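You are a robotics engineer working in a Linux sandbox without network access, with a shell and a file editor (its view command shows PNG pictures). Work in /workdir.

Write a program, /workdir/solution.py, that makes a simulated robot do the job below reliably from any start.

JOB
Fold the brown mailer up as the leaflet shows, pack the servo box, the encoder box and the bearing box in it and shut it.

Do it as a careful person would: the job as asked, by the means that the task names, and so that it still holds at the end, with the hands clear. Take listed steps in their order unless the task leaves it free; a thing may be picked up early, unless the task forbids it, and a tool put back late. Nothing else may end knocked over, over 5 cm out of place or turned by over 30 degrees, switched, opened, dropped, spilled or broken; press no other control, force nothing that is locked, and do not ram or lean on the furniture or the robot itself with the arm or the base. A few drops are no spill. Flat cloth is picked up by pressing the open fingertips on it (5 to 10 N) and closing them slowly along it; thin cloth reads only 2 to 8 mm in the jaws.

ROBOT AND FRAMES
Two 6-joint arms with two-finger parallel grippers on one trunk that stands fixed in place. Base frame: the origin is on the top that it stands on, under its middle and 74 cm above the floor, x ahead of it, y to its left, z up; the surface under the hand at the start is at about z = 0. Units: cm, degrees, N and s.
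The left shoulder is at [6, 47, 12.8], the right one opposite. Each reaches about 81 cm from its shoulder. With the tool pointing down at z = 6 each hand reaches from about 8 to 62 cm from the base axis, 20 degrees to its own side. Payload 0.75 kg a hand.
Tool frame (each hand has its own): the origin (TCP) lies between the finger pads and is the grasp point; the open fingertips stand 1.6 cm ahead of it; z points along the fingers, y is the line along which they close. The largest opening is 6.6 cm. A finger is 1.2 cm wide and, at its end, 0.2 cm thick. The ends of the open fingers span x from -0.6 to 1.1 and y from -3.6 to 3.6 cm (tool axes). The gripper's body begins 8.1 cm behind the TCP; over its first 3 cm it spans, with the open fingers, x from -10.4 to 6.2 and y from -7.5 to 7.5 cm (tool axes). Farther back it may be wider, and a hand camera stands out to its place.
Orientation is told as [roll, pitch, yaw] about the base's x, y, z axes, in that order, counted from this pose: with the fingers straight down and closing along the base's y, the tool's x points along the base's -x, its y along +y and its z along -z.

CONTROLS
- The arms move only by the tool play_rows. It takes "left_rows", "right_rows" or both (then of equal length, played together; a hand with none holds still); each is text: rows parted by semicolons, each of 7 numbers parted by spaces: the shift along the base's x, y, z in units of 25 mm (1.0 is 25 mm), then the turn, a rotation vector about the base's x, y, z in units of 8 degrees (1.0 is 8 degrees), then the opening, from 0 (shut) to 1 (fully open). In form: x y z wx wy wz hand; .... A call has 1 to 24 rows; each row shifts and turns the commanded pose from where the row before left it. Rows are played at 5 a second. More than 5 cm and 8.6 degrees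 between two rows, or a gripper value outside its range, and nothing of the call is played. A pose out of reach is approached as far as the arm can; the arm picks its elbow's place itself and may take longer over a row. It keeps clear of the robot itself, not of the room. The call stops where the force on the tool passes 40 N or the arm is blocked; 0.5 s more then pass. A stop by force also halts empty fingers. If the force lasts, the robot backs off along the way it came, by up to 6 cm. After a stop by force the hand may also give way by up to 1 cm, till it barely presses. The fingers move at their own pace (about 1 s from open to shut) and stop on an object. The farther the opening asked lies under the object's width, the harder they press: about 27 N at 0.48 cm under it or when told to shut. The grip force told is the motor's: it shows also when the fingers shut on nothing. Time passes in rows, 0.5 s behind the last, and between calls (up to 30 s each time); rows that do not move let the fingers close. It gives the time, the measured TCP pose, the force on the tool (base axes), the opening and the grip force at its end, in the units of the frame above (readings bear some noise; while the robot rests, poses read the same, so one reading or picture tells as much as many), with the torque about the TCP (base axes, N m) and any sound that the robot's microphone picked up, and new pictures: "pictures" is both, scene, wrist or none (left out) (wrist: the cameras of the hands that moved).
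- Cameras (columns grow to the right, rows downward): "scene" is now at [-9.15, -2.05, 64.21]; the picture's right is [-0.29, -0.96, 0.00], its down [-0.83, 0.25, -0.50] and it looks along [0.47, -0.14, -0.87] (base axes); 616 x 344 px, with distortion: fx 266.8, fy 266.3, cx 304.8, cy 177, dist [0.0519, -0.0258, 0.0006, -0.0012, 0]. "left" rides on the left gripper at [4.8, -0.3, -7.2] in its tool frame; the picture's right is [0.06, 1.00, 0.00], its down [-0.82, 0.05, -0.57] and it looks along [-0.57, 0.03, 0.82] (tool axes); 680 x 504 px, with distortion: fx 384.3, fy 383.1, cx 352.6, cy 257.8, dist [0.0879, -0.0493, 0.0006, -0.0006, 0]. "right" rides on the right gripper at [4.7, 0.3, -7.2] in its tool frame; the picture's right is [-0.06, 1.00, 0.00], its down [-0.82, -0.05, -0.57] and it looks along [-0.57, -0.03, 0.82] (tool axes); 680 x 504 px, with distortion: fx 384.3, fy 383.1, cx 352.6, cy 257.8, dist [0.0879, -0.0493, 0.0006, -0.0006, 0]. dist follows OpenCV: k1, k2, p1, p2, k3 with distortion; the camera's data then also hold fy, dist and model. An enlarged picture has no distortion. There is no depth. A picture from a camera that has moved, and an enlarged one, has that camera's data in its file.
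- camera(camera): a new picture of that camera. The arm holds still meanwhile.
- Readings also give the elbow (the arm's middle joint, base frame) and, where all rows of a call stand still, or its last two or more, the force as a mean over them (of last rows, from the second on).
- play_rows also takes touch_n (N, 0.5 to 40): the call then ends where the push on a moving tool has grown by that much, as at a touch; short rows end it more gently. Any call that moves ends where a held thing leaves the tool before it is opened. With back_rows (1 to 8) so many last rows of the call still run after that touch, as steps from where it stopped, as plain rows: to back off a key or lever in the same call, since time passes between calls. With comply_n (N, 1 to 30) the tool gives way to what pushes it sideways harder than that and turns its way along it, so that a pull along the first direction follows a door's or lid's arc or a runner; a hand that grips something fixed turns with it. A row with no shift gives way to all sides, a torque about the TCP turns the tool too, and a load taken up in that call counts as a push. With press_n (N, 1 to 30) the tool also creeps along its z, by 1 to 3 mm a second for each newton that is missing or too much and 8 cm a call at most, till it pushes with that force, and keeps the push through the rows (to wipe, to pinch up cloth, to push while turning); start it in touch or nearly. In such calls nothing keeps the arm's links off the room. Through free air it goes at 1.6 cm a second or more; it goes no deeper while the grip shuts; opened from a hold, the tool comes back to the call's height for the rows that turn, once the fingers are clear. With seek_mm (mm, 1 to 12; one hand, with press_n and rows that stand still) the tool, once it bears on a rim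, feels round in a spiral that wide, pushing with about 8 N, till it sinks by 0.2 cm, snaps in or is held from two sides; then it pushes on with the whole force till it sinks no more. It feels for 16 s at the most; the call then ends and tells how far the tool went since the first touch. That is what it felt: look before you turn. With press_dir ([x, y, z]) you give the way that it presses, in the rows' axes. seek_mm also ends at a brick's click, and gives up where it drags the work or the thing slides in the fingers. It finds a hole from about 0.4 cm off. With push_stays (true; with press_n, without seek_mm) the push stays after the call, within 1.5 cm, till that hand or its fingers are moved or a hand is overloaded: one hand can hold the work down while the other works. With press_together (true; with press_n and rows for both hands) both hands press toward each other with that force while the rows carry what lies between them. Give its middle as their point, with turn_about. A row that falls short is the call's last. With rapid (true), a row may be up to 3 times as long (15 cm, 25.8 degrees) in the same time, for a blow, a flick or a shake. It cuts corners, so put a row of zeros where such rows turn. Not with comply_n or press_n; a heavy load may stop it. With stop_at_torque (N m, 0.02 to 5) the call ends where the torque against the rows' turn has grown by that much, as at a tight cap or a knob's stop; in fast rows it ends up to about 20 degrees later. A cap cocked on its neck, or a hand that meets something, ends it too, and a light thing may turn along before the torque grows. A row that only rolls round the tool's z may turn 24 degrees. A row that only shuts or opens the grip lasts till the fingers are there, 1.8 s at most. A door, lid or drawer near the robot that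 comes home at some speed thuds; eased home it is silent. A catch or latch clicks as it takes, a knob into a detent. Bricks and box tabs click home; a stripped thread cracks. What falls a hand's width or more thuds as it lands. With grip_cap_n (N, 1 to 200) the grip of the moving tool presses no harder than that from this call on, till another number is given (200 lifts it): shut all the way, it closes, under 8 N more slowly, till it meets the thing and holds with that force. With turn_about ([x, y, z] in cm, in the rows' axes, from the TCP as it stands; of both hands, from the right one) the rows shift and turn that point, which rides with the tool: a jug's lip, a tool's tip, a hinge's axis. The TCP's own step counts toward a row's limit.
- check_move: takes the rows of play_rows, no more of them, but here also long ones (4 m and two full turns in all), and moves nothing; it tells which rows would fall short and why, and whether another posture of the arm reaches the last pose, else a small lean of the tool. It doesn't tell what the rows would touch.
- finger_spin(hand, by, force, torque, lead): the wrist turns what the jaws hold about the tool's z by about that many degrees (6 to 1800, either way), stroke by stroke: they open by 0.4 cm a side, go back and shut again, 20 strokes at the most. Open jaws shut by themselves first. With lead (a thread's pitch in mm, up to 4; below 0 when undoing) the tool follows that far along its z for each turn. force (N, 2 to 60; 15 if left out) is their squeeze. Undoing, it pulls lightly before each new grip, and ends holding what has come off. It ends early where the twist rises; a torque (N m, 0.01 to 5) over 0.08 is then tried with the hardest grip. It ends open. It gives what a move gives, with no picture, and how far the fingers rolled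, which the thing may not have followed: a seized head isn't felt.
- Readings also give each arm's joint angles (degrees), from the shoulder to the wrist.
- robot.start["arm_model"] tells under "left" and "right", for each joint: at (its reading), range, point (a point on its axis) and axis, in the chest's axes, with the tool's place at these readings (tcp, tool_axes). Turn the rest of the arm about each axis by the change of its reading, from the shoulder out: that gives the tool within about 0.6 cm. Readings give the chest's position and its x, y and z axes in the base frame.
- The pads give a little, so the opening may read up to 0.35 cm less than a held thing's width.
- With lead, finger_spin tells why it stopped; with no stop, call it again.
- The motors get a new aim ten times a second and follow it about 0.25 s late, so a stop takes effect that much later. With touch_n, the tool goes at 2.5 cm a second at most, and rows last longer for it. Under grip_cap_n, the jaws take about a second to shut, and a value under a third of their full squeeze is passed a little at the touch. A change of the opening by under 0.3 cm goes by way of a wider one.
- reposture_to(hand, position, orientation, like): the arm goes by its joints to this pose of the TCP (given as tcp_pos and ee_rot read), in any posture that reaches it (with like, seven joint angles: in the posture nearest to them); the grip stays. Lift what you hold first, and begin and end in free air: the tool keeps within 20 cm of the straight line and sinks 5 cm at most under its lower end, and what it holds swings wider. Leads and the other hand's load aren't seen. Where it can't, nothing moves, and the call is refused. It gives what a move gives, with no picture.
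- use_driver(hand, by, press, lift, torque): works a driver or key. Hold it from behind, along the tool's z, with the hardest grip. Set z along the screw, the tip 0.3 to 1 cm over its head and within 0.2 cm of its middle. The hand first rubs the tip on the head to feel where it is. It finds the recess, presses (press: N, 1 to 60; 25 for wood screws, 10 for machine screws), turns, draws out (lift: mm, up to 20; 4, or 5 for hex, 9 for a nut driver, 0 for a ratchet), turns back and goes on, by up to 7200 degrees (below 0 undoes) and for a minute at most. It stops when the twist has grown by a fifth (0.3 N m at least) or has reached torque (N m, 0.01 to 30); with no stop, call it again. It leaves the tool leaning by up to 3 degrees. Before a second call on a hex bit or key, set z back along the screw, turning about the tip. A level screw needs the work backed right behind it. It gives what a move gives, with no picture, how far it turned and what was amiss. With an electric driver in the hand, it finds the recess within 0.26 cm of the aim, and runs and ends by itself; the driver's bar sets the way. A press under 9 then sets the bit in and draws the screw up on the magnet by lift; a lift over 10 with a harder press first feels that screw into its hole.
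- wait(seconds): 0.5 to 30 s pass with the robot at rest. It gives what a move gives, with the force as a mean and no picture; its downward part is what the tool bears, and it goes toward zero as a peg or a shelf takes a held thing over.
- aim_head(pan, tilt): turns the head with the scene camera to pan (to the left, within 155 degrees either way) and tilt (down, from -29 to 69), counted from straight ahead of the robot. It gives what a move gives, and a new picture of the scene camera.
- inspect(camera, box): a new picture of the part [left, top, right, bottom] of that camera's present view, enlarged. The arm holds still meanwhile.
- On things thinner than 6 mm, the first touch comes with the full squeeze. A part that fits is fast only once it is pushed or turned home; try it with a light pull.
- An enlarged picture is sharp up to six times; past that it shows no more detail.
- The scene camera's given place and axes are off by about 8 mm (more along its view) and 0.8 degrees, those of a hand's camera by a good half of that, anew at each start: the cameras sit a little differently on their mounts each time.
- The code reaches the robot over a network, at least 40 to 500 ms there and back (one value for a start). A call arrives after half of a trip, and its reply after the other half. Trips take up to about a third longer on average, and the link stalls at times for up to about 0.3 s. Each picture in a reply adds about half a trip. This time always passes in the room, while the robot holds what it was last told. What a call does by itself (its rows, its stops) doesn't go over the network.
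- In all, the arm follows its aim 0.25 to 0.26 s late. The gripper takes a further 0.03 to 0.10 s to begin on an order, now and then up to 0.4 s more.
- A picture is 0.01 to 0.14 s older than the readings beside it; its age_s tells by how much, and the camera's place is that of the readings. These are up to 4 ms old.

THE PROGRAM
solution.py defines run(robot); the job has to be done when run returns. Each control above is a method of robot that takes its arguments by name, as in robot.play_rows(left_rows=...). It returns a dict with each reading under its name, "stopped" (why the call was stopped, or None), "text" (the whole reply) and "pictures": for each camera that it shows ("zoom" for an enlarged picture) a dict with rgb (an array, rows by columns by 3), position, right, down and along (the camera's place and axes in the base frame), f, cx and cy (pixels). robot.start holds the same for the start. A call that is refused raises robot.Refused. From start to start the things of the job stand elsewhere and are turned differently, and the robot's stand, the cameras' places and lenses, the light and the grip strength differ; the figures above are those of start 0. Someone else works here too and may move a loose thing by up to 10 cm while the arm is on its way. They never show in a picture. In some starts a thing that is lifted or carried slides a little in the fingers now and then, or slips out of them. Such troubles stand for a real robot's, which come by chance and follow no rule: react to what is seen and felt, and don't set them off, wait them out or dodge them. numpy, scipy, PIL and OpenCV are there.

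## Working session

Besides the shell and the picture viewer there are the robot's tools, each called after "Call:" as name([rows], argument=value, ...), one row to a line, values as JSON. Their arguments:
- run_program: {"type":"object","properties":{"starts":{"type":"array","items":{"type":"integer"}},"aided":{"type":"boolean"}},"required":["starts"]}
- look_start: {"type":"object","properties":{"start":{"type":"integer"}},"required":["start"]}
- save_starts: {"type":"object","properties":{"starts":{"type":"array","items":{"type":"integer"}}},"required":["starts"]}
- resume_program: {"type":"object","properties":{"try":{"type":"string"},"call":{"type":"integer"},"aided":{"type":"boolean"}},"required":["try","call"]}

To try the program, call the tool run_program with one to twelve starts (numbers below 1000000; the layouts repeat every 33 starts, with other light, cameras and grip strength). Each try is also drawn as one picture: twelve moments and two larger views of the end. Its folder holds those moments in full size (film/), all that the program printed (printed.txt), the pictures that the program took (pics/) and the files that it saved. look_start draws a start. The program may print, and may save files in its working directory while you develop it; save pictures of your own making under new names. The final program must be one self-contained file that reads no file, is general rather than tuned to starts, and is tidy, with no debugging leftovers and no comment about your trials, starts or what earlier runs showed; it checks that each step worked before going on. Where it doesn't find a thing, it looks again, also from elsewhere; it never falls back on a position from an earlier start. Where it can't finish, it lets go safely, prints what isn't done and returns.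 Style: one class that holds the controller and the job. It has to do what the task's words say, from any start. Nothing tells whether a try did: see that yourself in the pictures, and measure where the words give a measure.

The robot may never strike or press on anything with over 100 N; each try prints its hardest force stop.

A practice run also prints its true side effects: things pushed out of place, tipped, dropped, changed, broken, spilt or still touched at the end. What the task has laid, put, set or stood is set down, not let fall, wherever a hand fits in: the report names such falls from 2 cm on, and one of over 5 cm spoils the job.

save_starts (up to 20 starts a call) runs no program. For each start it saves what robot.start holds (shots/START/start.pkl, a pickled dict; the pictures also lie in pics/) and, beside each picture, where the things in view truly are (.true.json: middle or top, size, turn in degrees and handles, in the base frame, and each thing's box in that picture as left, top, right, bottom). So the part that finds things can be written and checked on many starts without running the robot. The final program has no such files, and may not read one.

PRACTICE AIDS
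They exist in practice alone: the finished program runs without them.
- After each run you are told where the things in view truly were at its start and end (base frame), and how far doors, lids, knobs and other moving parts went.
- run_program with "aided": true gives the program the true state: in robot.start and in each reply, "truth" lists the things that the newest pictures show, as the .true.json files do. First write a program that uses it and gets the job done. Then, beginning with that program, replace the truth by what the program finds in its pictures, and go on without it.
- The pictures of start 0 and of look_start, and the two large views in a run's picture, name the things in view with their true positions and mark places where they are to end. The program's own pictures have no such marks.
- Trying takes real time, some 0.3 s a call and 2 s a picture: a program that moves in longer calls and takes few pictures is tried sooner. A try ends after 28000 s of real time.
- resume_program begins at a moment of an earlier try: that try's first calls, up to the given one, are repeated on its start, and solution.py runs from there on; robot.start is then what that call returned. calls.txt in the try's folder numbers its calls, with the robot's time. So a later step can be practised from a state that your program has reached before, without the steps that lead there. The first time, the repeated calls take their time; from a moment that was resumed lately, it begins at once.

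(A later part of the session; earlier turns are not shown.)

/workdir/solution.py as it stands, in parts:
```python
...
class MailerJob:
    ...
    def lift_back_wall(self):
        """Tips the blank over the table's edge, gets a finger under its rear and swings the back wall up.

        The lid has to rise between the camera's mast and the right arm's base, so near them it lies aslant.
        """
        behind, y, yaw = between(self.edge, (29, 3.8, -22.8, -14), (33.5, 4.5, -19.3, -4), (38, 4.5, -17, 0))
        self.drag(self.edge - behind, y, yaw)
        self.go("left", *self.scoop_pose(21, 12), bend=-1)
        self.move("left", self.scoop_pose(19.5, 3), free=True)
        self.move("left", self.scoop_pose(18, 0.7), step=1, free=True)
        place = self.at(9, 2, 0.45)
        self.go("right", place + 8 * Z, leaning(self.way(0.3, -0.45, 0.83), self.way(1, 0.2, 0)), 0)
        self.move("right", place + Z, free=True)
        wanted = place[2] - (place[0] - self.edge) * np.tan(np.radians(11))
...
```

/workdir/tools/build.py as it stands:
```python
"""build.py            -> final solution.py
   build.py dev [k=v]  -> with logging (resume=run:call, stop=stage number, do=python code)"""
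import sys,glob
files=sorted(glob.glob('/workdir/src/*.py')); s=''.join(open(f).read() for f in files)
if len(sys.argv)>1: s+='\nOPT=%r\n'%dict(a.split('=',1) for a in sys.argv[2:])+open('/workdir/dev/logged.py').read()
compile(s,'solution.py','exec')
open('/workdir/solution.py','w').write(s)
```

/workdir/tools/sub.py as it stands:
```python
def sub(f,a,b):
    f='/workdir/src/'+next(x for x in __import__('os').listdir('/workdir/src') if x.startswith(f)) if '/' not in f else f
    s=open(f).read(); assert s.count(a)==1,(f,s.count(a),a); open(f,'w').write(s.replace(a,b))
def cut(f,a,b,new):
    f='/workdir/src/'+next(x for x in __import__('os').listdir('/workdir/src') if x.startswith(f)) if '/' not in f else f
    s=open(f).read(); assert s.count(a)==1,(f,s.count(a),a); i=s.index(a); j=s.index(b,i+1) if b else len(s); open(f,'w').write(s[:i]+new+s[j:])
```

Call:
resume_program(try="078_start20", call=109, aided=true)

```text
start 20: the program ran to its end; ended at 1375 s after 519 calls; force stops 0; side effects: none; picture: runs/079_start20/film.png
truly, at the start (base frame, cm): brown mailer middle [13.4, -4.2, 0.2], turned 90.0 degrees; servo box middle [21.2, -37.5, 0.9], turned -13.0 degrees; brown mailer inside top [13.0, -4.2, 0.3], turned 90.0 degrees; encoder box middle [18.4, 28.8, 0.8], turned 170.0 degrees; bearing box middle [8.6, 30.3, 0.8], turned 128.0 degrees; brown mailer right front ear middle [23.6, 9.2, 0.2], turned to -0.0 degrees (shut 90.0, open 0.0); brown mailer front wall middle [23.6, -4.3, 0.2], turned to 0.0 degrees (shut 90.0, open 0.0); brown mailer left front ear middle [23.5, -17.8, 0.2], turned to -0.0 degrees (shut 90.0, open 0.0); brown mailer left outer wall middle [13.3, -18.7, 0.2], turned to 0.0 degrees (shut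 90.0, open 0.0); brown mailer right inner wall middle [13.5, 18.2, 0.2], turned to 0.0 degrees (shut 90.0, open 0.0); brown mailer right wall top middle [13.4, 14.2, 0.2], turned to 0.0 degrees (shut 90.0, open 0.0); brown mailer left wall top middle [13.3, -22.7, 0.2], turned to 0.0 degrees (shut 90.0, open 0.0); brown mailer right outer wall middle [13.4, 10.3, 0.2], turned to -0.0 degrees (shut 90.0, open 0.0); brown mailer left inner wall middle [13.3, -26.7, 0.2], turned to 0.0 degrees (shut 90.0, open 0.0); brown mailer back wall middle [3.0, -4.2, 0.2], turned to -0.0 degrees (shut 90.0, open 0.0); brown mailer left back ear middle [3.1, -17.7, 0.2], turned to 0.0 degrees (shut 90.0, open 0.0)
truly, at the end (base frame, cm): brown mailer middle [21.8, -0.5, 0.2], turned 86.0 degrees; servo box middle [22.1, -5.9, 1.2], turned 176.0 degrees; brown mailer inside top [21.4, -0.5, 0.3], turned 86.0 degrees; encoder box middle [22.6, -0.3, 1.1], turned 175.0 degrees; bearing box middle [22.9, 5.0, 1.1], turned 176.0 degrees; brown mailer left wall top middle [21.1, -11.0, 7.5], turned to 84.0 degrees (shut 90.0, open 0.0); brown mailer right wall top middle [22.5, 10.0, 7.5], turned to 80.3 degrees (shut 90.0, open 0.0); brown mailer left outer wall middle [21.1, -11.4, 3.8], turned to 89.7 degrees (shut 90.0, open 0.0); brown mailer left inner wall middle [21.1, -10.7, 3.9], turned to 95.4 degrees (shut 90.0, open 0.0); brown mailer right outer wall middle [22.5, 10.3, 3.8], turned to 89.7 degrees (shut 90.0, open 0.0); brown mailer right inner wall middle [22.5, 9.6, 4.0], turned to 99.0 degrees (shut 90.0, open 0.0); brown mailer right lid wing middle [22.4, 9.2, 4.5], turned to 89.6 degrees (shut 90.0, open 0.0); brown mailer lid middle [21.8, -0.5, 7.2], turned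 to 91.0 degrees (shut 90.0, open 0.0); brown mailer front wall middle [28.5, -1.0, 3.8], turned to 89.0 degrees (shut 90.0, open 0.0); brown mailer tuck flap middle [28.2, -1.0, 3.7], turned to 88.7 degrees (shut 90.0, open 0.0)
truly, parts that move: brown mailer right front ear turns from 90 (shut) to 0 (open) degrees: -0 at the start, -59.6 to 145.8 on the way, 89.6 at the end; brown mailer front wall turns from 90 (shut) to 0 (open) degrees: 0 at the start, -1.1 to 156.7 on the way, 89 at the end; brown mailer left front ear turns from 90 (shut) to 0 (open) degrees: -0 at the start, -59.6 to 148.4 on the way, 89.6 at the end; brown mailer left outer wall turns from 90 (shut) to 0 (open) degrees: 0 at the start, -0.1 to 90.4 on the way, 89.7 at the end; brown mailer right inner wall turns from 90 (shut) to 0 (open) degrees: 0 at the start, 0 to 109.2 on the way, 99 at the end; brown mailer right wall top turns from 90 (shut) to 0 (open) degrees: 0 at the start, 0 to 99.6 on the way, 80.3 at the end; brown mailer left wall top turns from 90 (shut) to 0 (open) degrees: 0 at the start, 0 to 99.6 on the way, 84 at the end; brown mailer right outer wall turns from 90 (shut) to 0 (open) degrees: -0 at the start, -1.7 to 90.3 on the way, 89.7 at the end
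The mailer is folded, packed and shut.
```

```bash
cd /workdir; cat runs/079_start20/trace.txt | cut -c1-170; python3 tools/cl.py 079 132 156
```

```text
#109 == 2 raise_walls
#109 lift the back wall t=204 real=0
#109 slide the blank t=204 real=0
#117    has_moved x=13.5 y=-4.5 yaw=-1  
#121    act x=24.0 y=-19.5(-0.3) yaw=-7  
#123    act x=25.5 y=-22.3(-0.3) yaw=-12  
#125    act x=25.5 y=-22.7(-0.3) yaw=-13  
#132    attempt x=25.4 y=-23.1(-0.3) yaw=-14  
#150    has_moved x=25.5 y=-24.0(-0.4) yaw=-12  
#160    measure_b x=25.9 y=-24.2(-0.3) yaw=-12 back=53 LbackE=6 RbackE=1  
#160 fold the back wall up t=320 real=211
#160 slide the blank t=320 real=211
#170    has_moved x=25.9 y=-24.2(-0.3) yaw=-12  
#173    act x=24.7 y=-15.7(-0.3) yaw=-10  
#175    act x=24.4 y=-14.3(-0.3) yaw=-10  
#182    attempt x=24.3 y=-13.9(-0.3) yaw=-10  
#189    has_moved x=24.3 y=-13.9(-0.3) yaw=-10  
#197    has_moved x=24.3 y=-13.9(-0.3) yaw=-10 back=139  
#215    measure_b x=24.6 y=-13.9(-0.3) yaw=-11 back=91 LbackE=-26 RbackE=-32  
#215 fold the front wall up t=435 real=414
#228    has_moved x=24.6 y=-14.6(-0.4) yaw=-11  
#233    has_moved x=23.6 y=-14.6(-0.3) yaw=-15 front=140(+4)  
#253    measure_f x=23.0 y=-14.7(-0.4) yaw=-17 front=95 LfrontE=-32 RfrontE=-32  
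#253 == 3 fold_ears
#253 fold the left ears in t=522 real=561
#253 move the mailer t=522 real=561
#262    shift x=23.1 y=-13.9(-0.3) yaw=-16  
#267    attempt x=24.7 y=-6.1(-0.3) yaw=-3  
#274    has_moved x=24.7 y=-6.0(-0.3) yaw=-3  
#277    measure_e x=24.7 y=-6.0(-0.4) yaw=-3 back=89 front=90 LbackE=-28(-2) LfrontE=-34 Lwing=-2 lid=1  
#293    measure_e x=24.8 y=-5.8(-0.3) yaw=-3 back=81 front=90 LbackE=91 LfrontE=-34(-2) Lwing=69(+69) lid=1  
#308    measure_e x=24.8 y=-5.7 yaw=-3 back=80 front=83 LbackE=92 LfrontE=88 Lwing=-1 lid=1  
#308 fold the right ears in t=656 real=796
#308 move the mailer t=656 real=796
#317    shift x=24.6 y=-6.3(-0.3) yaw=-3  
#322    attempt x=25.0 y=6.3(-0.3) yaw=3  
#329    has_moved x=25.1 y=6.2(-0.3) yaw=3  
#332    measure_e x=25.1 y=6.4 yaw=3 back=83 front=90 RbackE=-31 RfrontE=-33 Rwing=-4(-4) lid=-1(-2)  
#348    measure_e x=25.1 y=6.1(-0.3) yaw=3 back=81 front=90 RbackE=93 RfrontE=-33 Rwing=-4(-3) lid=-1  
#363    measure_e x=25.2(+0.3) y=6.0(-0.4) yaw=3 back=81 front=83 RbackE=93 RfrontE=89 Rwing=-4(-4) lid=-1  
#363 == 4 raise_sides
#363 set the walls upright t=796 real=1027
#379    shift x=25.1 y=6.6(-0.3) yaw=3  
#386    measure_e x=24.9 y=6.4 yaw=3 back=92(+2) front=87 RbackE=93 RfrontE=88 Rwing=-4(-5) lid=-3(-3)  
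#386 lock the right side wall t=853 real=1110
#393    has_moved x=24.9 y=6.3(-0.3) yaw=3  
#404 HEARD click, click
#415    measure_s x=24.7 y=6.8 yaw=3 Router=90 Rtop=82(-2) Rinner=104(+8) sup 0.84 
#415 lock the left side wall t=909 real=1222
#415 move the mailer t=909 real=1222
#420    shift x=24.6 y=6.7(-0.3) yaw=2  
#425    attempt x=24.9 y=-6.2(-0.3) yaw=-3  
#432    has_moved x=25.0 y=-6.1(-0.3) yaw=-3  
#443 HEARD click, click
#453    measure_s x=24.8 y=-6.4(-0.3) yaw=-3 Louter=90 Ltop=83(+3) Linner=103(+4)  
#453 == 5 fold_lid_flaps
#453 fold the left wing in t=998 real=1360
#453 move the mailer t=998 real=1360
#459    shift x=24.8 y=-6.4(-0.3) yaw=-3  
#464    attempt x=23.9 y=-4.2(-0.4) yaw=-19  
#471    has_moved x=24.0 y=-4.0(-0.3) yaw=-19  
#481    measure_w x=23.9 y=-4.0(-0.3) yaw=-19 Lwing=90 lid=-3  
#481 fold the tuck flap t=1065 real=1467
#481 move the mailer t=1065 real=1467
#490    shift x=23.8 y=-4.4(-0.3) yaw=-19  
#495    attempt x=23.7 y=2.2 yaw=20  
#502    has_moved x=23.7 y=2.2 yaw=20  
#513    measure_t x=23.7 y=2.1 yaw=20 tuck=63(+2) lid=-2(-2)  
#513 fold the right wing in t=1140 real=1586
#523    measure_w x=24.0 y=2.0 yaw=21 Rwing=88(-6) lid=-2  
#523 == 6 pack
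#523 move the mailer t=1180 real=1656
#533    shift x=23.6 y=2.5 yaw=21  
#538    attempt x=22.0 y=-1.1(-0.3) yaw=-4  
#538 pack the servo box t=1210 real=1693
#550    has_moved x=22.0 y=-1.0 yaw=-4  
#559    measure x=21.9 y=-1.1(-0.3) yaw=-5  
#559 pack the encoder box t=1237 real=1736
#572    has_moved x=21.9 y=-1.1(-0.3) yaw=-5  
#581    measure x=21.8 y=-1.1(-0.3) yaw=-5  
#581 pack the bearing box t=1265 real=1779
#593    has_moved x=21.8 y=-1.1(-0.3) yaw=-5  
#602    measure x=21.8 y=-1.1(-0.3) yaw=-4  
#602 == 7 shut
#602 shut the lid t=1291 real=1819
#608    lower_lid x=21.8 y=-1.1(-0.3) yaw=-4  
#627    measure x=21.9 y=-0.8(-0.3) yaw=-4 lid=88(-3) tuck=88 sup 0.85 
#628 END x=22 y=-0 yaw=-4 tilt=0 LfrontE=90 front=89 RfrontE=90 Router=90 Linner=99 Ltop=80 Rtop=84 Louter=90 Rinner=95 back=91 RbackE=90 LbackE=90 Lwing=90 lid=91 Rwing=
132 look/look_at inspect  
133 go/lift_back  l[8.6 54.2 19.5] miss[0.2 0.1 -0.4] F[15 -3 2] op6.5  
134 go/lift_back reposture_to  
135 go/lift_back  l[-11.3 19.3 14.9] miss[-0.0 0.1 0.1] F[-8 9 0] op6.5  
136 lift_back/attempt  l[-11.4 17.7 5.7] miss[-0.1 0.0 -0.2] F[4 -2 5] op6.5  
137 lift_back/attempt  l[-11.3 16.2 3.4] miss[-0.0 0.0 -0.1] F[-7 11 4] op6.5  
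138 go/lift_back  r[9.1 1.4 8.5] miss[0.1 -0.1 0.1] F[-9 -6 1] op0.0  
139 lift_back/attempt  r[9.0 1.6 1.5] miss[-0.1 0.0 0.1] F[2 1 6] op0.0  
140 lift_back/attempt  r[8.9 1.6 -0.8] miss[-0.1 0.1 -0.0] F[1 -1 7] op0.0 tilt=11  
141 lift_back/attempt  l[-11.3 11.4 3.4] miss[-0.0 0.1 -0.2] F[-8 14 3] op6.6 y=-23.1 yaw=-11 back=-2 LbackE=4  
142 lift_back/attempt  r[8.8 1.8 1.3] miss[0.1 0.1 -0.1] F[0 0 -10] op0.0 x=25.7 tilt=3 Router=2 LbackE=8  
143 lift_back/attempt  r[8.8 1.8 4.4] miss[0.1 0.0 -0.1] F[0 2 -11] op0.0  
144 go/press  r[-0.2 4.1 3.5] miss[-0.0 -0.1 -0.1] F[2 0 5] op0.0  
145 press/pin  r[-0.4 4.2 2.0] miss[-0.1 0.1 -0.0] F[2 -1 6] op0.0  
146 press/pin  r[-0.3 4.1 1.1] miss[-0.1 -0.0 -0.0] F[2 2 7] op0.0 LbackE=10  
147 press/pin 6 r[-0.3 4.1 0.9] miss[0.1 0.0 -0.3] F[5 5 3] op0.0 y=-23.6 LbackE=13  
148 press/pin 13.0 r[-0.2 4.2 0.3] miss[0.2 0.4 -0.9] F[2 1 18] op0.0 tilt=0 Router=0 back=0 LbackE=20  
149 press/pin 20.0 r[-0.2 4.3 0.3] miss[0.4 0.9 -0.9] F[5 3 26] op0.0  
150 look/look_at inspect  
151 lift_back/attempt  l[-11.4 7.3 2.9] miss[0.5 0.4 -0.3] F[-9 21 4] op6.6 back=11 LbackE=26  
152 lift_back/attempt  l[-7.7 8.4 4.1] miss[-2.3 -0.2 -2.6] F[-12 12 -19] op6.6 y=-23.9 back=42 LbackE=17 lid=-2  
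153 lift_back/attempt  l[-2.8 8.9 4.2] miss[-1.3 -0.6 0.4] F[-7 8 -7] op6.6 x=26.0 back=102 LbackE=10  
154 lift_back/attempt wait l[-2.2 8.6 5.1] miss[-0.8 -0.8 1.3] F[-1 -2 -5] op6.6 r[-0.2 4.3 0.3] miss[0.9 0.8 -0.9] F[3 -2 29] op0.0 back=104 LbackE=6  
155 lift_back/attempt  l[-8.3 7.8 6.7] miss[-0.1 -0.1 0.0] F[-9 12 5] op6.5 back=53 lid=-0  
156 lift_back/attempt  l[-14.0 23.8 14.8] miss[-0.0 -0.1 0.2] F[10 -8 -8] op6.5  
```

View /workdir/runs/079_start20/film.png

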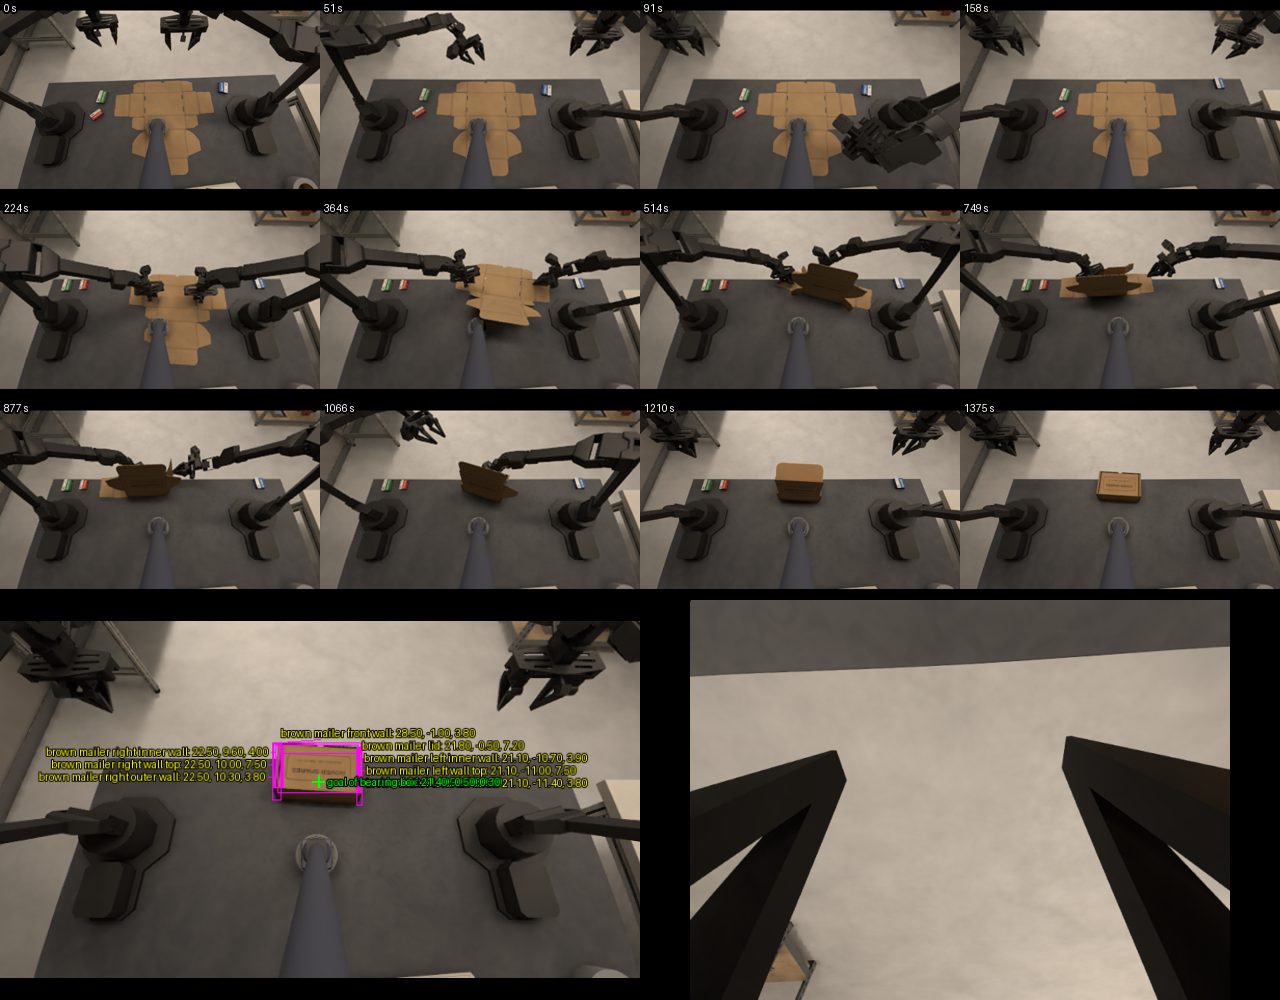

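```bash
cd /workdir && python3 - <<'E'
exec(open('/workdir/tools/sub.py').read())
sub('40','(29, 3.8, -22.8, -14)','(29, 3.8, -22.5, -15)')
E
python3 tools/dry.py 20 & python3 tools/dry.py 4; wait
python3 tools/build.py; cp -r src old/src9; cp solution.py old/solution_src9.py; awk 'length>120' solution.py | wc -l; python3 -m pyflakes solution.py 2>&1 | head; diff old/solution_076.py solution.py; ls runs | sed 's/.*start//' | sort -n | uniq | tr '\n' ' '
```

```text
   20 left ['fold_ear', 'fold'] jump [ 64.   0. 149. 128.  26. -59.]
   20 right ['fold_ear', 'fold'] jump [ 64.   0. 149. 128.  26. -59.]
The mailer is folded, packed and shut.
20 calls 438 pics 88 sum 932775.378 17s
   4 draw_out
   4 left ['stow', 'w'] reach 57 [63. 40. 56. 17. 87. 61.]
The mailer is folded, packed and shut.
4 calls 447 pics 89 sum 940092.180 17s
0
python3.13: No module named pyflakes
138,139d137
< PACKING_PLACE = (24, -3, 0)
< PARKING_PLACES = [(28, 52), (28, 42.5), (20, 56), (28, -52), (20, -56)]
464c462
<             overhang = centres[len(HAND), 0] + 2 - self.edge if arm.loaded else -np.inf
---
>             overhang = centres[len(HAND), 0] + 1 - self.edge if arm.loaded else -np.inf
1159,1160c1157,1162
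<         """Tips the blank over the table's edge, gets a finger under its rear and swings the back wall up."""
<         self.drag(self.edge - 4.5, np.interp(self.edge, (34, 39), (-19.5, -17)), 0)
---
>         """Tips the blank over the table's edge, gets a finger under its rear and swings the back wall up.
> 
>         The lid has to rise between the camera's mast and the right arm's base, so near them it lies aslant.
>         """
>         behind, y, yaw = between(self.edge, (29, 3.8, -22.5, -15), (33.5, 4.5, -19.3, -4), (38, 4.5, -17, 0))
>         self.drag(self.edge - behind, y, yaw)
1198,1199c1200,1202
<         if self.state["x"] > self.edge - 7.5:
<             self.drag(*between(self.edge, (33, 24.3, -14, -11), (41, 31.3, -17, -2)))
---
>         place = between(self.edge, (33, 24.3, -14, -11), (41, 31.3, -17, -2))
>         if not self.stands_at(*place, 2):
>             self.drag(*place)
1203c1206
<         self.go("left", tip + self.way(-3, 13, 2), tool, 0, bend=-1)
---
>         self.go("left", tip + self.way(-3, 10.5, 2), tool, 0, bend=-1)
1208c1211
<         self.move("left", tip + self.way(-2.5, 3, 0), tip + self.way(-4, 10, 0), tip + self.way(-3, 16, 3), free=True)
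---
>         self.move("left", tip + self.way(-2.5, 3, 0), tip + self.way(-4, 10, 0), tip + self.way(-3, 13, 3), free=True)
1466c1469
<                 self.carry(27, -4, -20, within=2)
---
>                 self.carry(min(27, self.edge - 5), -4, -20, within=2)
1469c1472
<                 self.carry(26, 2, 20, within=2)
---
>                 self.carry(min(26, self.edge - 5), 2, 20, within=2)
1489a1493,1496
>     def packing_place(self):
>         """The mailer's place for packing and shutting it, with all its floor on the table."""
>         return between(self.edge, (29, 22, -1, -4), (31, 24, -3, 0))
> 
1507c1514
<             self.carry(*PACKING_PLACE, within=1.5)
---
>             self.carry(*self.packing_place(), within=1.5)
1580,1582c1587,1592
<         """Slides a box that lies too near an arm's base to be grasped outward, under the fingertips."""
<         outward = (box.place - self.arms[hand].points[1]) * vec(1, 1, 0)
<         distance, outward = np.linalg.norm(outward), unit(outward)
---
>         """Slides a box that lies too near an arm's base to be grasped outward, under the fingertips.
> 
>         They cannot come close to the base either, so they may have to press on the box's farthest corner.
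>         """
>         base = self.arms[hand].points[1] * vec(1, 1, 0)
>         outward = unit(box.place - base)
1586c1596,1601
<         place, shift = box.place + max(13.6 - distance, -0.4) * outward + 1.5 * Z, 7 * unit(outward + X)
---
>         axes, half = turn(Z, box.yaw), vec(BOXES[name].length, BOXES[name].width, 0) / 2 - vec(0.3, 0.3, 0)
>         corner = box.place + axes @ (np.sign(outward @ axes) * half)
>         places = np.linspace(box.place - 0.4 * outward, corner, 20)
>         place = next((place for place in places if np.linalg.norm(place - base) > 13.6), corner) + 1.5 * Z
>         shift = 7 * unit(outward + X)
>         shift -= max(box.place[0] + shift[0] + 4 - self.edge, 0) * vec(1, SIDES[hand], 0)
1659a1675,1677
>         ahead, right = between(self.edge, (29, 25, -56), (33.5, 28, -52))
>         spots = [vec(ahead, y, 0) for y in (50, 41, right, right - 9)]
> 
1661c1679
<             return box.place[0] > 17 and (box.place[1] > 38 or box.place[1] < -49)
---
>             return box.place[0] > 17 and any(abs(box.place[1] - spot[1]) < 3 for spot in spots)
1667c1685
<             places = [vec(x, y, 0) for x, y in PARKING_PLACES if y * SIDES[hand] > 0]
---
>             places = [spot for spot in spots if spot[1] * SIDES[hand] > 0]
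1719c1737
<         self.carry(*PACKING_PLACE, within=1.5)
---
>         self.carry(*self.packing_place(), within=1.5)
0 1 2 3 4 5 6 7 10 11 12 13 14 15 16 17 18 19 20 21 22 23 24 25 26 27 28 29 34 36 39 40 41 42 43 44 48 50 52 67 68 70 71 78 84 99 102 104 105 106 107 108 109 
```

Call:
run_program(starts=[30,31,32,53,54,37,73,76,51,61])

```text
start 30: the program ran to its end; ended at 1387 s after 627 calls; force stops 0; side effects: none; picture: runs/080_start30/film.png
truly, at the start (base frame, cm): brown mailer middle [17.4, -1.7, 0.2], turned 79.0 degrees; servo box middle [26.7, -30.2, 0.9], turned -45.0 degrees; brown mailer inside top [17.0, -1.7, 0.3], turned 79.0 degrees; encoder box middle [13.8, 29.8, 0.8], turned -75.0 degrees; bearing box middle [28.3, 28.5, 0.8], turned 106.0 degrees; brown mailer front wall middle [27.5, -3.6, 0.2], turned to 0.0 degrees (shut 90.0, open 0.0); brown mailer left front ear middle [24.9, -16.9, 0.2], turned to -0.0 degrees (shut 90.0, open 0.0); brown mailer right inner wall middle [21.5, 20.3, 0.2], turned to 0.0 degrees (shut 90.0, open 0.0); brown mailer right front ear middle [29.9, 9.7, 0.2], turned to -0.0 degrees (shut 90.0, open 0.0); brown mailer left outer wall middle [14.7, -16.0, 0.2], turned to 0.0 degrees (shut 90.0, open 0.0); brown mailer right wall top middle [20.8, 16.4, 0.2], turned to 0.0 degrees (shut 90.0, open 0.0); brown mailer left wall top middle [14.0, -19.9, 0.2], turned to 0.0 degrees (shut 90.0, open 0.0); brown mailer right outer wall middle [20.0, 12.5, 0.2], turned to -0.0 degrees (shut 90.0, open 0.0); brown mailer left inner wall middle [13.3, -23.8, 0.2], turned to 0.0 degrees (shut 90.0, open 0.0); brown mailer back wall middle [7.2, 0.1, 0.2], turned to -0.0 degrees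 (shut 90.0, open 0.0); brown mailer left back ear middle [4.9, -13.2, 0.2], turned to 0.0 degrees (shut 90.0, open 0.0)
truly, at the end (base frame, cm): brown mailer middle [23.9, -2.7, 0.2], turned 90.0 degrees; servo box middle [24.7, -7.8, 1.2], turned 0.0 degrees; brown mailer inside top [23.5, -2.7, 0.3], turned 90.0 degrees; encoder box middle [24.7, -2.3, 1.1], turned 0.0 degrees; bearing box middle [24.8, 2.9, 1.1], turned -179.0 degrees; brown mailer left wall top middle [24.0, -13.2, 7.5], turned to 84.0 degrees (shut 90.0, open 0.0); brown mailer left outer wall middle [24.0, -13.5, 3.8], turned to 89.7 degrees (shut 90.0, open 0.0); brown mailer left inner wall middle [24.0, -12.8, 3.9], turned to 95.4 degrees (shut 90.0, open 0.0); brown mailer left lid wing middle [23.9, -12.1, 4.5], turned to 95.0 degrees (shut 90.0, open 0.0); brown mailer right wall top middle [23.9, 7.8, 7.5], turned to 80.3 degrees (shut 90.0, open 0.0); brown mailer right outer wall middle [23.9, 8.2, 3.8], turned to 89.7 degrees (shut 90.0, open 0.0); brown mailer right inner wall middle [23.9, 7.5, 4.0], turned to 99.1 degrees (shut 90.0, open 0.0); brown mailer right lid wing middle [23.8, 7.0, 4.5], turned to 91.3 degrees (shut 90.0, open 0.0); brown mailer lid middle [23.9, -2.7, 7.2], turned to 91.0 degrees (shut 90.0, open 0.0); brown mailer front wall middle [30.6, -2.6, 3.8], turned to 89.2 degrees (shut 90.0, open 0.0); brown mailer back wall middle [17.3, -2.7, 3.8], turned to 91.0 degrees (shut 90.0, open 0.0)
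truly, parts that move: brown mailer front wall turns from 90 (shut) to 0 (open) degrees: 0 at the start, -1.8 to 159.4 on the way, 89.2 at the end; brown mailer left front ear turns from 90 (shut) to 0 (open) degrees: -0 at the start, -68.1 to 151.1 on the way, 89.6 at the end; brown mailer right inner wall turns from 90 (shut) to 0 (open) degrees: 0 at the start, -0.1 to 110.3 on the way, 99.1 at the end; brown mailer right front ear turns from 90 (shut) to 0 (open) degrees: -0 at the start, -68.1 to 147.1 on the way, 89.6 at the end; brown mailer left outer wall turns from 90 (shut) to 0 (open) degrees: 0 at the start, -0.1 to 90.3 on the way, 89.7 at the end; brown mailer right wall top turns from 90 (shut) to 0 (open) degrees: 0 at the start, 0 to 99.5 on the way, 80.3 at the end; brown mailer left wall top turns from 90 (shut) to 0 (open) degrees: 0 at the start, -0.1 to 99.6 on the way, 84 at the end; brown mailer right outer wall turns from 90 (shut) to 0 (open) degrees: -0 at the start, -0.9 to 90.3 on the way, 89.7 at the end
The mailer is folded, packed and shut.

start 31: the program ran to its end; ended at 549 s after 221 calls; force stops 3, the hardest at 40 N; side effects: none; picture: runs/080_start31/film.png
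truly, at the start (base frame, cm): brown mailer middle [17.0, -13.3, 0.2], turned 107.0 degrees; servo box middle [25.8, -46.8, 0.9], turned -65.0 degrees; brown mailer inside top [16.6, -13.5, 0.3], turned 107.0 degrees; encoder box middle [18.7, 22.9, 0.8], turned 108.0 degrees; bearing box middle [24.5, 10.0, 0.8], turned 83.0 degrees; brown mailer left wall top middle [22.4, -31.0, 0.2], turned to 0.0 degrees (shut 90.0, open 0.0); brown mailer left front ear middle [30.7, -23.3, 0.2], turned to -0.0 degrees (shut 90.0, open 0.0); brown mailer left inner wall middle [23.5, -34.8, 0.2], turned to 0.0 degrees (shut 90.0, open 0.0); brown mailer left outer wall middle [21.2, -27.2, 0.2], turned to 0.0 degrees (shut 90.0, open 0.0); brown mailer left back ear middle [11.2, -29.2, 0.2], turned to 0.0 degrees (shut 90.0, open 0.0); brown mailer front wall middle [26.8, -10.3, 0.2], turned to 0.0 degrees (shut 90.0, open 0.0); brown mailer back wall middle [7.1, -16.4, 0.2], turned to -0.0 degrees (shut 90.0, open 0.0); brown mailer left lid wing middle [1.0, -31.2, 0.2], turned to 0.0 degrees (shut 90.0, open 0.0); brown mailer right front ear middle [22.8, 2.6, 0.2], turned to -0.0 degrees (shut 90.0, open 0.0); brown mailer lid middle [-2.6, -19.3, 0.2], turned to -0.0 degrees (shut 90.0, open 0.0); brown mailer right outer wall middle [12.8, 0.5, 0.2], turned to -0.0 degrees (shut 90.0, open 0.0)
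truly, at the end (base frame, cm): brown mailer middle [24.1, -14.4, 0.2], turned 79.0 degrees; servo box middle [26.3, -53.2, 0.9], turned -2.0 degrees; brown mailer inside top [23.7, -14.4, 0.3], turned 79.0 degrees; encoder box middle [29.0, 40.5, 0.8], turned 180.0 degrees; bearing box middle [28.8, 49.7, 0.8], turned -2.0 degrees; brown mailer left inner wall middle [19.8, -36.4, 0.3], turned to 0.2 degrees (shut 90.0, open 0.0); brown mailer left wall top middle [20.5, -32.6, 0.2], turned to 1.2 degrees (shut 90.0, open 0.0); brown mailer left front ear middle [31.5, -29.7, 0.2], turned to 0.8 degrees (shut 90.0, open 0.0); brown mailer left outer wall middle [21.3, -28.7, 0.2], turned to -0.0 degrees (shut 90.0, open 0.0); brown mailer left back ear middle [12.8, -26.0, 2.9], turned to 0.0 degrees (shut 90.0, open 0.0); brown mailer left lid wing middle [6.6, -23.7, 10.9], turned to 0.1 degrees (shut 90.0, open 0.0); brown mailer front wall middle [34.2, -16.4, 0.2], turned to 0.0 degrees (shut 90.0, open 0.0); brown mailer back wall middle [15.3, -12.7, 3.0], turned to 51.0 degrees (shut 90.0, open 0.0); brown mailer lid middle [9.0, -11.5, 10.8], turned to -0.5 degrees (shut 90.0, open 0.0); brown mailer tuck flap middle [2.9, -10.3, 18.4], turned to -0.0 degrees (shut 90.0, open 0.0); brown mailer right inner wall middle [28.5, 7.5, 0.2], turned to 0.1 degrees (shut 90.0, open 0.0)
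truly, parts that move: brown mailer left wall top turns from 90 (shut) to 0 (open) degrees: 0 at the start, 0 to 1.4 on the way, 1.2 at the end; brown mailer left front ear turns from 90 (shut) to 0 (open) degrees: -0 at the start, -0 to 2.2 on the way, 0.8 at the end; brown mailer left inner wall turns from 90 (shut) to 0 (open) degrees: 0 at the start, 0 to 0.2 on the way, 0.2 at the end; brown mailer left outer wall turns from 90 (shut) to 0 (open) degrees: 0 at the start, -0.1 to 1.9 on the way, -0 at the end; brown mailer left back ear turns from 90 (shut) to 0 (open) degrees: 0 at the start, 0 to 0 on the way, 0 at the end; brown mailer front wall turns from 90 (shut) to 0 (open) degrees: 0 at the start, -3.1 to 0.1 on the way, 0 at the end; brown mailer back wall turns from 90 (shut) to 0 (open) degrees: -0 at the start, -1.3 to 108.6 on the way, 51 at the end; brown mailer left lid wing turns from 90 (shut) to 0 (open) degrees: 0 at the start, 0 to 0.1 on the way, 0.1 at the end
Trying to fold the back wall up: stopped in row 10 (right hand): the force on the tool passed its limit at 40 N (the readings are from after the stop); the commanded pose is now the measured one.
Trying to fold the back wall up: stopped in row 5 (right hand): the force on the tool passed its limit at 40 N (the readings are from after the stop); the commanded pose is now the measured one.
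Trying to fold the back wall up: stopped in row 7 (right hand): the force on the tool passed its limit at 40 N (the readings are from after the stop); the commanded pose is now the measured one.
Stopped, could not fold the back wall up. Not done: raising the front and back wall, folding the ears, locking the side walls, folding the lid's flaps, packing the boxes, shutting the lid.

start 32: the program ran to its end; ended at 1649 s after 681 calls; force stops 0; side effects: none; picture: runs/080_start32/film.png
truly, at the start (base frame, cm): brown mailer middle [20.4, -10.4, 0.2], turned 88.0 degrees; servo box middle [22.3, -46.0, 0.9], turned -19.0 degrees; brown mailer inside top [20.0, -10.4, 0.3], turned 88.0 degrees; encoder box middle [2.2, 29.2, 0.8], turned 95.0 degrees; bearing box middle [6.9, 17.4, 0.8], turned -133.0 degrees; brown mailer right front ear middle [31.1, 2.6, 0.2], turned to -0.0 degrees (shut 90.0, open 0.0); brown mailer right outer wall middle [21.0, 4.1, 0.2], turned to -0.0 degrees (shut 90.0, open 0.0); brown mailer right wall top middle [21.2, 8.0, 0.2], turned to 0.0 degrees (shut 90.0, open 0.0); brown mailer right inner wall middle [21.3, 12.0, 0.2], turned to 0.0 degrees (shut 90.0, open 0.0); brown mailer front wall middle [30.7, -10.9, 0.2], turned to 0.0 degrees (shut 90.0, open 0.0); brown mailer right back ear middle [10.8, 3.5, 0.2], turned to 0.0 degrees (shut 90.0, open 0.0); brown mailer back wall middle [10.1, -10.0, 0.2], turned to -0.0 degrees (shut 90.0, open 0.0); brown mailer left front ear middle [30.0, -24.4, 0.2], turned to -0.0 degrees (shut 90.0, open 0.0); brown mailer left inner wall middle [19.4, -32.8, 0.2], turned to 0.0 degrees (shut 90.0, open 0.0); brown mailer left outer wall middle [19.8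, -24.9, 0.2], turned to 0.0 degrees (shut 90.0, open 0.0); brown mailer right lid wing middle [0.4, 2.9, 0.2], turned to 0.0 degrees (shut 90.0, open 0.0)
truly, at the end (base frame, cm): brown mailer middle [24.6, -2.6, 0.2], turned 91.0 degrees; servo box middle [25.2, -8.5, 1.2], turned 0.0 degrees; brown mailer inside top [24.2, -2.6, 0.3], turned 91.0 degrees; encoder box middle [25.2, -2.4, 1.1], turned 179.0 degrees; bearing box middle [25.4, 2.9, 1.1], turned -179.0 degrees; brown mailer left wall top middle [24.7, -13.1, 7.5], turned to 83.4 degrees (shut 90.0, open 0.0); brown mailer left outer wall middle [24.7, -13.4, 3.8], turned to 89.7 degrees (shut 90.0, open 0.0); brown mailer left inner wall middle [24.7, -12.7, 3.9], turned to 96.0 degrees (shut 90.0, open 0.0); brown mailer left lid wing middle [24.6, -12.2, 4.5], turned to 90.8 degrees (shut 90.0, open 0.0); brown mailer right wall top middle [24.4, 7.9, 7.5], turned to 83.6 degrees (shut 90.0, open 0.0); brown mailer right outer wall middle [24.4, 8.3, 3.8], turned to 89.7 degrees (shut 90.0, open 0.0); brown mailer right inner wall middle [24.4, 7.5, 3.9], turned to 95.8 degrees (shut 90.0, open 0.0); brown mailer right lid wing middle [24.4, 7.1, 4.5], turned to 90.5 degrees (shut 90.0, open 0.0); brown mailer lid middle [24.5, -2.6, 7.2], turned to 91.0 degrees (shut 90.0, open 0.0); brown mailer front wall middle [31.4, -2.5, 3.8], turned to 87.0 degrees (shut 90.0, open 0.0); brown mailer tuck flap middle [31.0, -2.5, 3.7], turned to 88.6 degrees (shut 90.0, open 0.0)
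truly, parts that move: brown mailer right front ear turns from 90 (shut) to 0 (open) degrees: -0 at the start, -65.5 to 148.6 on the way, 89.6 at the end; brown mailer right outer wall turns from 90 (shut) to 0 (open) degrees: -0 at the start, -1.7 to 90.3 on the way, 89.7 at the end; brown mailer right wall top turns from 90 (shut) to 0 (open) degrees: 0 at the start, 0 to 99.4 on the way, 83.6 at the end; brown mailer right inner wall turns from 90 (shut) to 0 (open) degrees: 0 at the start, 0 to 110.7 on the way, 95.8 at the end; brown mailer front wall turns from 90 (shut) to 0 (open) degrees: 0 at the start, -1.6 to 158.5 on the way, 87 at the end; brown mailer right back ear turns from 90 (shut) to 0 (open) degrees: 0 at the start, -64 to 149.3 on the way, 89.6 at the end; brown mailer back wall turns from 90 (shut) to 0 (open) degrees: -0 at the start, -1.6 to 157.6 on the way, 91 at the end; brown mailer left front ear turns from 90 (shut) to 0 (open) degrees: -0 at the start, -65.5 to 148.8 on the way, 89.6 at the end
Stopped, could not shut the lid. Not done: shutting the lid.

start 53: the program ran to its end; ended at 1357 s after 624 calls; force stops 0; side effects: none; picture: runs/080_start53/film.png
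truly, at the start (base frame, cm): brown mailer middle [13.4, -4.2, 0.2], turned 90.0 degrees; servo box middle [21.2, -37.5, 0.9], turned -13.0 degrees; brown mailer inside top [13.0, -4.2, 0.3], turned 90.0 degrees; encoder box middle [18.4, 28.8, 0.8], turned 170.0 degrees; bearing box middle [8.6, 30.3, 0.8], turned 128.0 degrees; brown mailer left front ear middle [23.5, -17.8, 0.2], turned to -0.0 degrees (shut 90.0, open 0.0); brown mailer front wall middle [23.6, -4.3, 0.2], turned to 0.0 degrees (shut 90.0, open 0.0); brown mailer right front ear middle [23.6, 9.2, 0.2], turned to -0.0 degrees (shut 90.0, open 0.0); brown mailer left outer wall middle [13.3, -18.7, 0.2], turned to 0.0 degrees (shut 90.0, open 0.0); brown mailer left wall top middle [13.3, -22.7, 0.2], turned to 0.0 degrees (shut 90.0, open 0.0); brown mailer left inner wall middle [13.3, -26.7, 0.2], turned to 0.0 degrees (shut 90.0, open 0.0); brown mailer right inner wall middle [13.5, 18.2, 0.2], turned to 0.0 degrees (shut 90.0, open 0.0); brown mailer right wall top middle [13.4, 14.2, 0.2], turned to 0.0 degrees (shut 90.0, open 0.0); brown mailer right outer wall middle [13.4, 10.3, 0.2], turned to -0.0 degrees (shut 90.0, open 0.0); brown mailer left back ear middle [3.1, -17.7, 0.2], turned to 0.0 degrees (shut 90.0, open 0.0); brown mailer back wall middle [3.0, -4.2, 0.2], turned to -0.0 degrees (shut 90.0, open 0.0)
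truly, at the end (base frame, cm): brown mailer middle [22.3, -0.6, 0.2], turned 86.0 degrees; servo box middle [22.7, -6.2, 1.2], turned 176.0 degrees; brown mailer inside top [21.9, -0.5, 0.3], turned 86.0 degrees; encoder box middle [23.1, -0.4, 1.1], turned 176.0 degrees; bearing box middle [23.5, 4.9, 1.1], turned 176.0 degrees; brown mailer left wall top middle [21.6, -11.1, 7.5], turned to 90.6 degrees (shut 90.0, open 0.0); brown mailer left outer wall middle [21.6, -11.4, 3.8], turned to 89.6 degrees (shut 90.0, open 0.0); brown mailer right wall top middle [23.0, 9.9, 7.5], turned to 80.4 degrees (shut 90.0, open 0.0); brown mailer left inner wall middle [21.6, -10.7, 3.8], turned to 88.8 degrees (shut 90.0, open 0.0); brown mailer left lid wing middle [21.6, -10.2, 4.5], turned to 91.3 degrees (shut 90.0, open 0.0); brown mailer right outer wall middle [23.0, 10.3, 3.8], turned to 89.7 degrees (shut 90.0, open 0.0); brown mailer right inner wall middle [22.9, 9.6, 4.0], turned to 99.0 degrees (shut 90.0, open 0.0); brown mailer right lid wing middle [22.9, 9.1, 4.5], turned to 90.0 degrees (shut 90.0, open 0.0); brown mailer lid middle [22.3, -0.6, 7.2], turned to 91.0 degrees (shut 90.0, open 0.0); brown mailer front wall middle [29.0, -1.0, 3.8], turned to 89.1 degrees (shut 90.0, open 0.0); brown mailer tuck flap middle [28.7, -1.0, 3.7], turned to 88.7 degrees (shut 90.0, open 0.0)
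truly, parts that move: brown mailer left front ear turns from 90 (shut) to 0 (open) degrees: -0 at the start, -66 to 148 on the way, 89.6 at the end; brown mailer front wall turns from 90 (shut) to 0 (open) degrees: 0 at the start, -1.3 to 158.7 on the way, 89.1 at the end; brown mailer right front ear turns from 90 (shut) to 0 (open) degrees: -0 at the start, -66 to 151.2 on the way, 89.6 at the end; brown mailer left outer wall turns from 90 (shut) to 0 (open) degrees: 0 at the start, -0.1 to 90.3 on the way, 89.6 at the end; brown mailer left wall top turns from 90 (shut) to 0 (open) degrees: 0 at the start, -0.1 to 99.5 on the way, 90.6 at the end; brown mailer left inner wall turns from 90 (shut) to 0 (open) degrees: 0 at the start, -0.1 to 110.5 on the way, 88.8 at the end; brown mailer right inner wall turns from 90 (shut) to 0 (open) degrees: 0 at the start, 0 to 110.4 on the way, 99 at the end; brown mailer right wall top turns from 90 (shut) to 0 (open) degrees: 0 at the start, 0 to 99.6 on the way, 80.4 at the end
The mailer is folded, packed and shut.

start 54: the program ran to its end; ended at 1422 s after 623 calls; force stops 0; side effects: none; picture: runs/080_start54/film.png
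truly, at the start (base frame, cm): brown mailer middle [17.9, -5.1, 0.2], turned 111.0 degrees; servo box middle [22.6, -39.5, 0.9], turned -140.0 degrees; brown mailer inside top [17.5, -5.3, 0.3], turned 111.0 degrees; encoder box middle [26.1, 20.8, 0.8], turned 115.0 degrees; bearing box middle [9.1, 30.8, 0.8], turned -82.0 degrees; brown mailer left front ear middle [32.2, -14.1, 0.2], turned to -0.0 degrees (shut 90.0, open 0.0); brown mailer right front ear middle [22.5, 11.1, 0.2], turned to -0.0 degrees (shut 90.0, open 0.0); brown mailer left outer wall middle [23.1, -18.7, 0.2], turned to 0.0 degrees (shut 90.0, open 0.0); brown mailer left wall top middle [24.5, -22.4, 0.2], turned to 0.0 degrees (shut 90.0, open 0.0); brown mailer front wall middle [27.5, -1.5, 0.2], turned to 0.0 degrees (shut 90.0, open 0.0); brown mailer left inner wall middle [25.9, -26.1, 0.2], turned to 0.0 degrees (shut 90.0, open 0.0); brown mailer left back ear middle [13.2, -21.4, 0.2], turned to 0.0 degrees (shut 90.0, open 0.0); brown mailer right outer wall middle [12.7, 8.4, 0.2], turned to -0.0 degrees (shut 90.0, open 0.0); brown mailer right wall top middle [11.2, 12.1, 0.2], turned to 0.0 degrees (shut 90.0, open 0.0); brown mailer right inner wall middle [9.8, 15.8, 0.2], turned to 0.0 degrees (shut 90.0, open 0.0); brown mailer back wall middle [8.2, -8.9, 0.2], turned to -0.0 degrees (shut 90.0, open 0.0)
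truly, at the end (base frame, cm): brown mailer middle [23.5, -2.6, 0.2], turned 91.0 degrees; servo box middle [24.4, -8.2, 1.2], turned -178.0 degrees; brown mailer inside top [23.1, -2.6, 0.3], turned 91.0 degrees; encoder box middle [24.4, -2.3, 1.1], turned -179.0 degrees; bearing box middle [24.2, 2.9, 1.1], turned 2.0 degrees; brown mailer left wall top middle [23.7, -13.1, 7.5], turned to 81.9 degrees (shut 90.0, open 0.0); brown mailer left outer wall middle [23.7, -13.4, 3.8], turned to 89.7 degrees (shut 90.0, open 0.0); brown mailer left inner wall middle [23.7, -12.7, 3.9], turned to 97.5 degrees (shut 90.0, open 0.0); brown mailer left lid wing middle [23.7, -12.2, 4.5], turned to 90.9 degrees (shut 90.0, open 0.0); brown mailer right wall top middle [23.4, 8.0, 7.5], turned to 80.0 degrees (shut 90.0, open 0.0); brown mailer right outer wall middle [23.3, 8.3, 3.8], turned to 89.7 degrees (shut 90.0, open 0.0); brown mailer right inner wall middle [23.4, 7.6, 4.0], turned to 99.4 degrees (shut 90.0, open 0.0); brown mailer right lid wing middle [23.3, 7.1, 4.5], turned to 91.7 degrees (shut 90.0, open 0.0); brown mailer lid middle [23.5, -2.6, 7.2], turned to 91.0 degrees (shut 90.0, open 0.0); brown mailer front wall middle [30.3, -2.4, 3.8], turned to 88.6 degrees (shut 90.0, open 0.0); brown mailer tuck flap middle [29.9, -2.4, 3.7], turned to 88.7 degrees (shut 90.0, open 0.0)
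truly, parts that move: brown mailer left front ear turns from 90 (shut) to 0 (open) degrees: -0 at the start, -66.3 to 149 on the way, 89.6 at the end; brown mailer right front ear turns from 90 (shut) to 0 (open) degrees: -0 at the start, -66.3 to 148.7 on the way, 89.6 at the end; brown mailer left outer wall turns from 90 (shut) to 0 (open) degrees: 0 at the start, -0.1 to 90.3 on the way, 89.7 at the end; brown mailer left wall top turns from 90 (shut) to 0 (open) degrees: 0 at the start, -0.1 to 99.7 on the way, 81.9 at the end; brown mailer front wall turns from 90 (shut) to 0 (open) degrees: 0 at the start, -1.8 to 158.9 on the way, 88.6 at the end; brown mailer left inner wall turns from 90 (shut) to 0 (open) degrees: 0 at the start, 0 to 110.8 on the way, 97.5 at the end; brown mailer left back ear turns from 90 (shut) to 0 (open) degrees: 0 at the start, -63.3 to 144.4 on the way, 89.6 at the end; brown mailer right outer wall turns from 90 (shut) to 0 (open) degrees: -0 at the start, -1.3 to 90.3 on the way, 89.7 at the end
The mailer is folded, packed and shut.

start 37: the program ran to its end; ended at 1470 s after 629 calls; force stops 0; side effects: none; picture: runs/080_start37/film.png
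truly, at the start (base frame, cm): brown mailer middle [22.0, -3.1, 0.2], turned 85.0 degrees; servo box middle [19.5, -35.8, 0.9], turned -45.0 degrees; brown mailer inside top [21.6, -3.1, 0.3], turned 85.0 degrees; encoder box middle [18.9, 27.8, 0.8], turned 60.0 degrees; bearing box middle [26.8, 29.1, 0.8], turned -69.0 degrees; brown mailer left front ear middle [31.0, -17.4, 0.2], turned to -0.0 degrees (shut 90.0, open 0.0); brown mailer left outer wall middle [20.8, -17.6, 0.2], turned to 0.0 degrees (shut 90.0, open 0.0); brown mailer front wall middle [32.2, -4.0, 0.2], turned to 0.0 degrees (shut 90.0, open 0.0); brown mailer left wall top middle [20.4, -21.5, 0.2], turned to 0.0 degrees (shut 90.0, open 0.0); brown mailer left inner wall middle [20.1, -25.4, 0.2], turned to 0.0 degrees (shut 90.0, open 0.0); brown mailer left back ear middle [10.7, -15.7, 0.2], turned to 0.0 degrees (shut 90.0, open 0.0); brown mailer right inner wall middle [23.9, 19.2, 0.2], turned to 0.0 degrees (shut 90.0, open 0.0); brown mailer back wall middle [11.7, -2.2, 0.2], turned to -0.0 degrees (shut 90.0, open 0.0); brown mailer right front ear middle [33.2, 9.5, 0.2], turned to -0.0 degrees (shut 90.0, open 0.0); brown mailer right wall top middle [23.5, 15.3, 0.2], turned to 0.0 degrees (shut 90.0, open 0.0); brown mailer right outer wall middle [23.2, 11.3, 0.2], turned to -0.0 degrees (shut 90.0, open 0.0)
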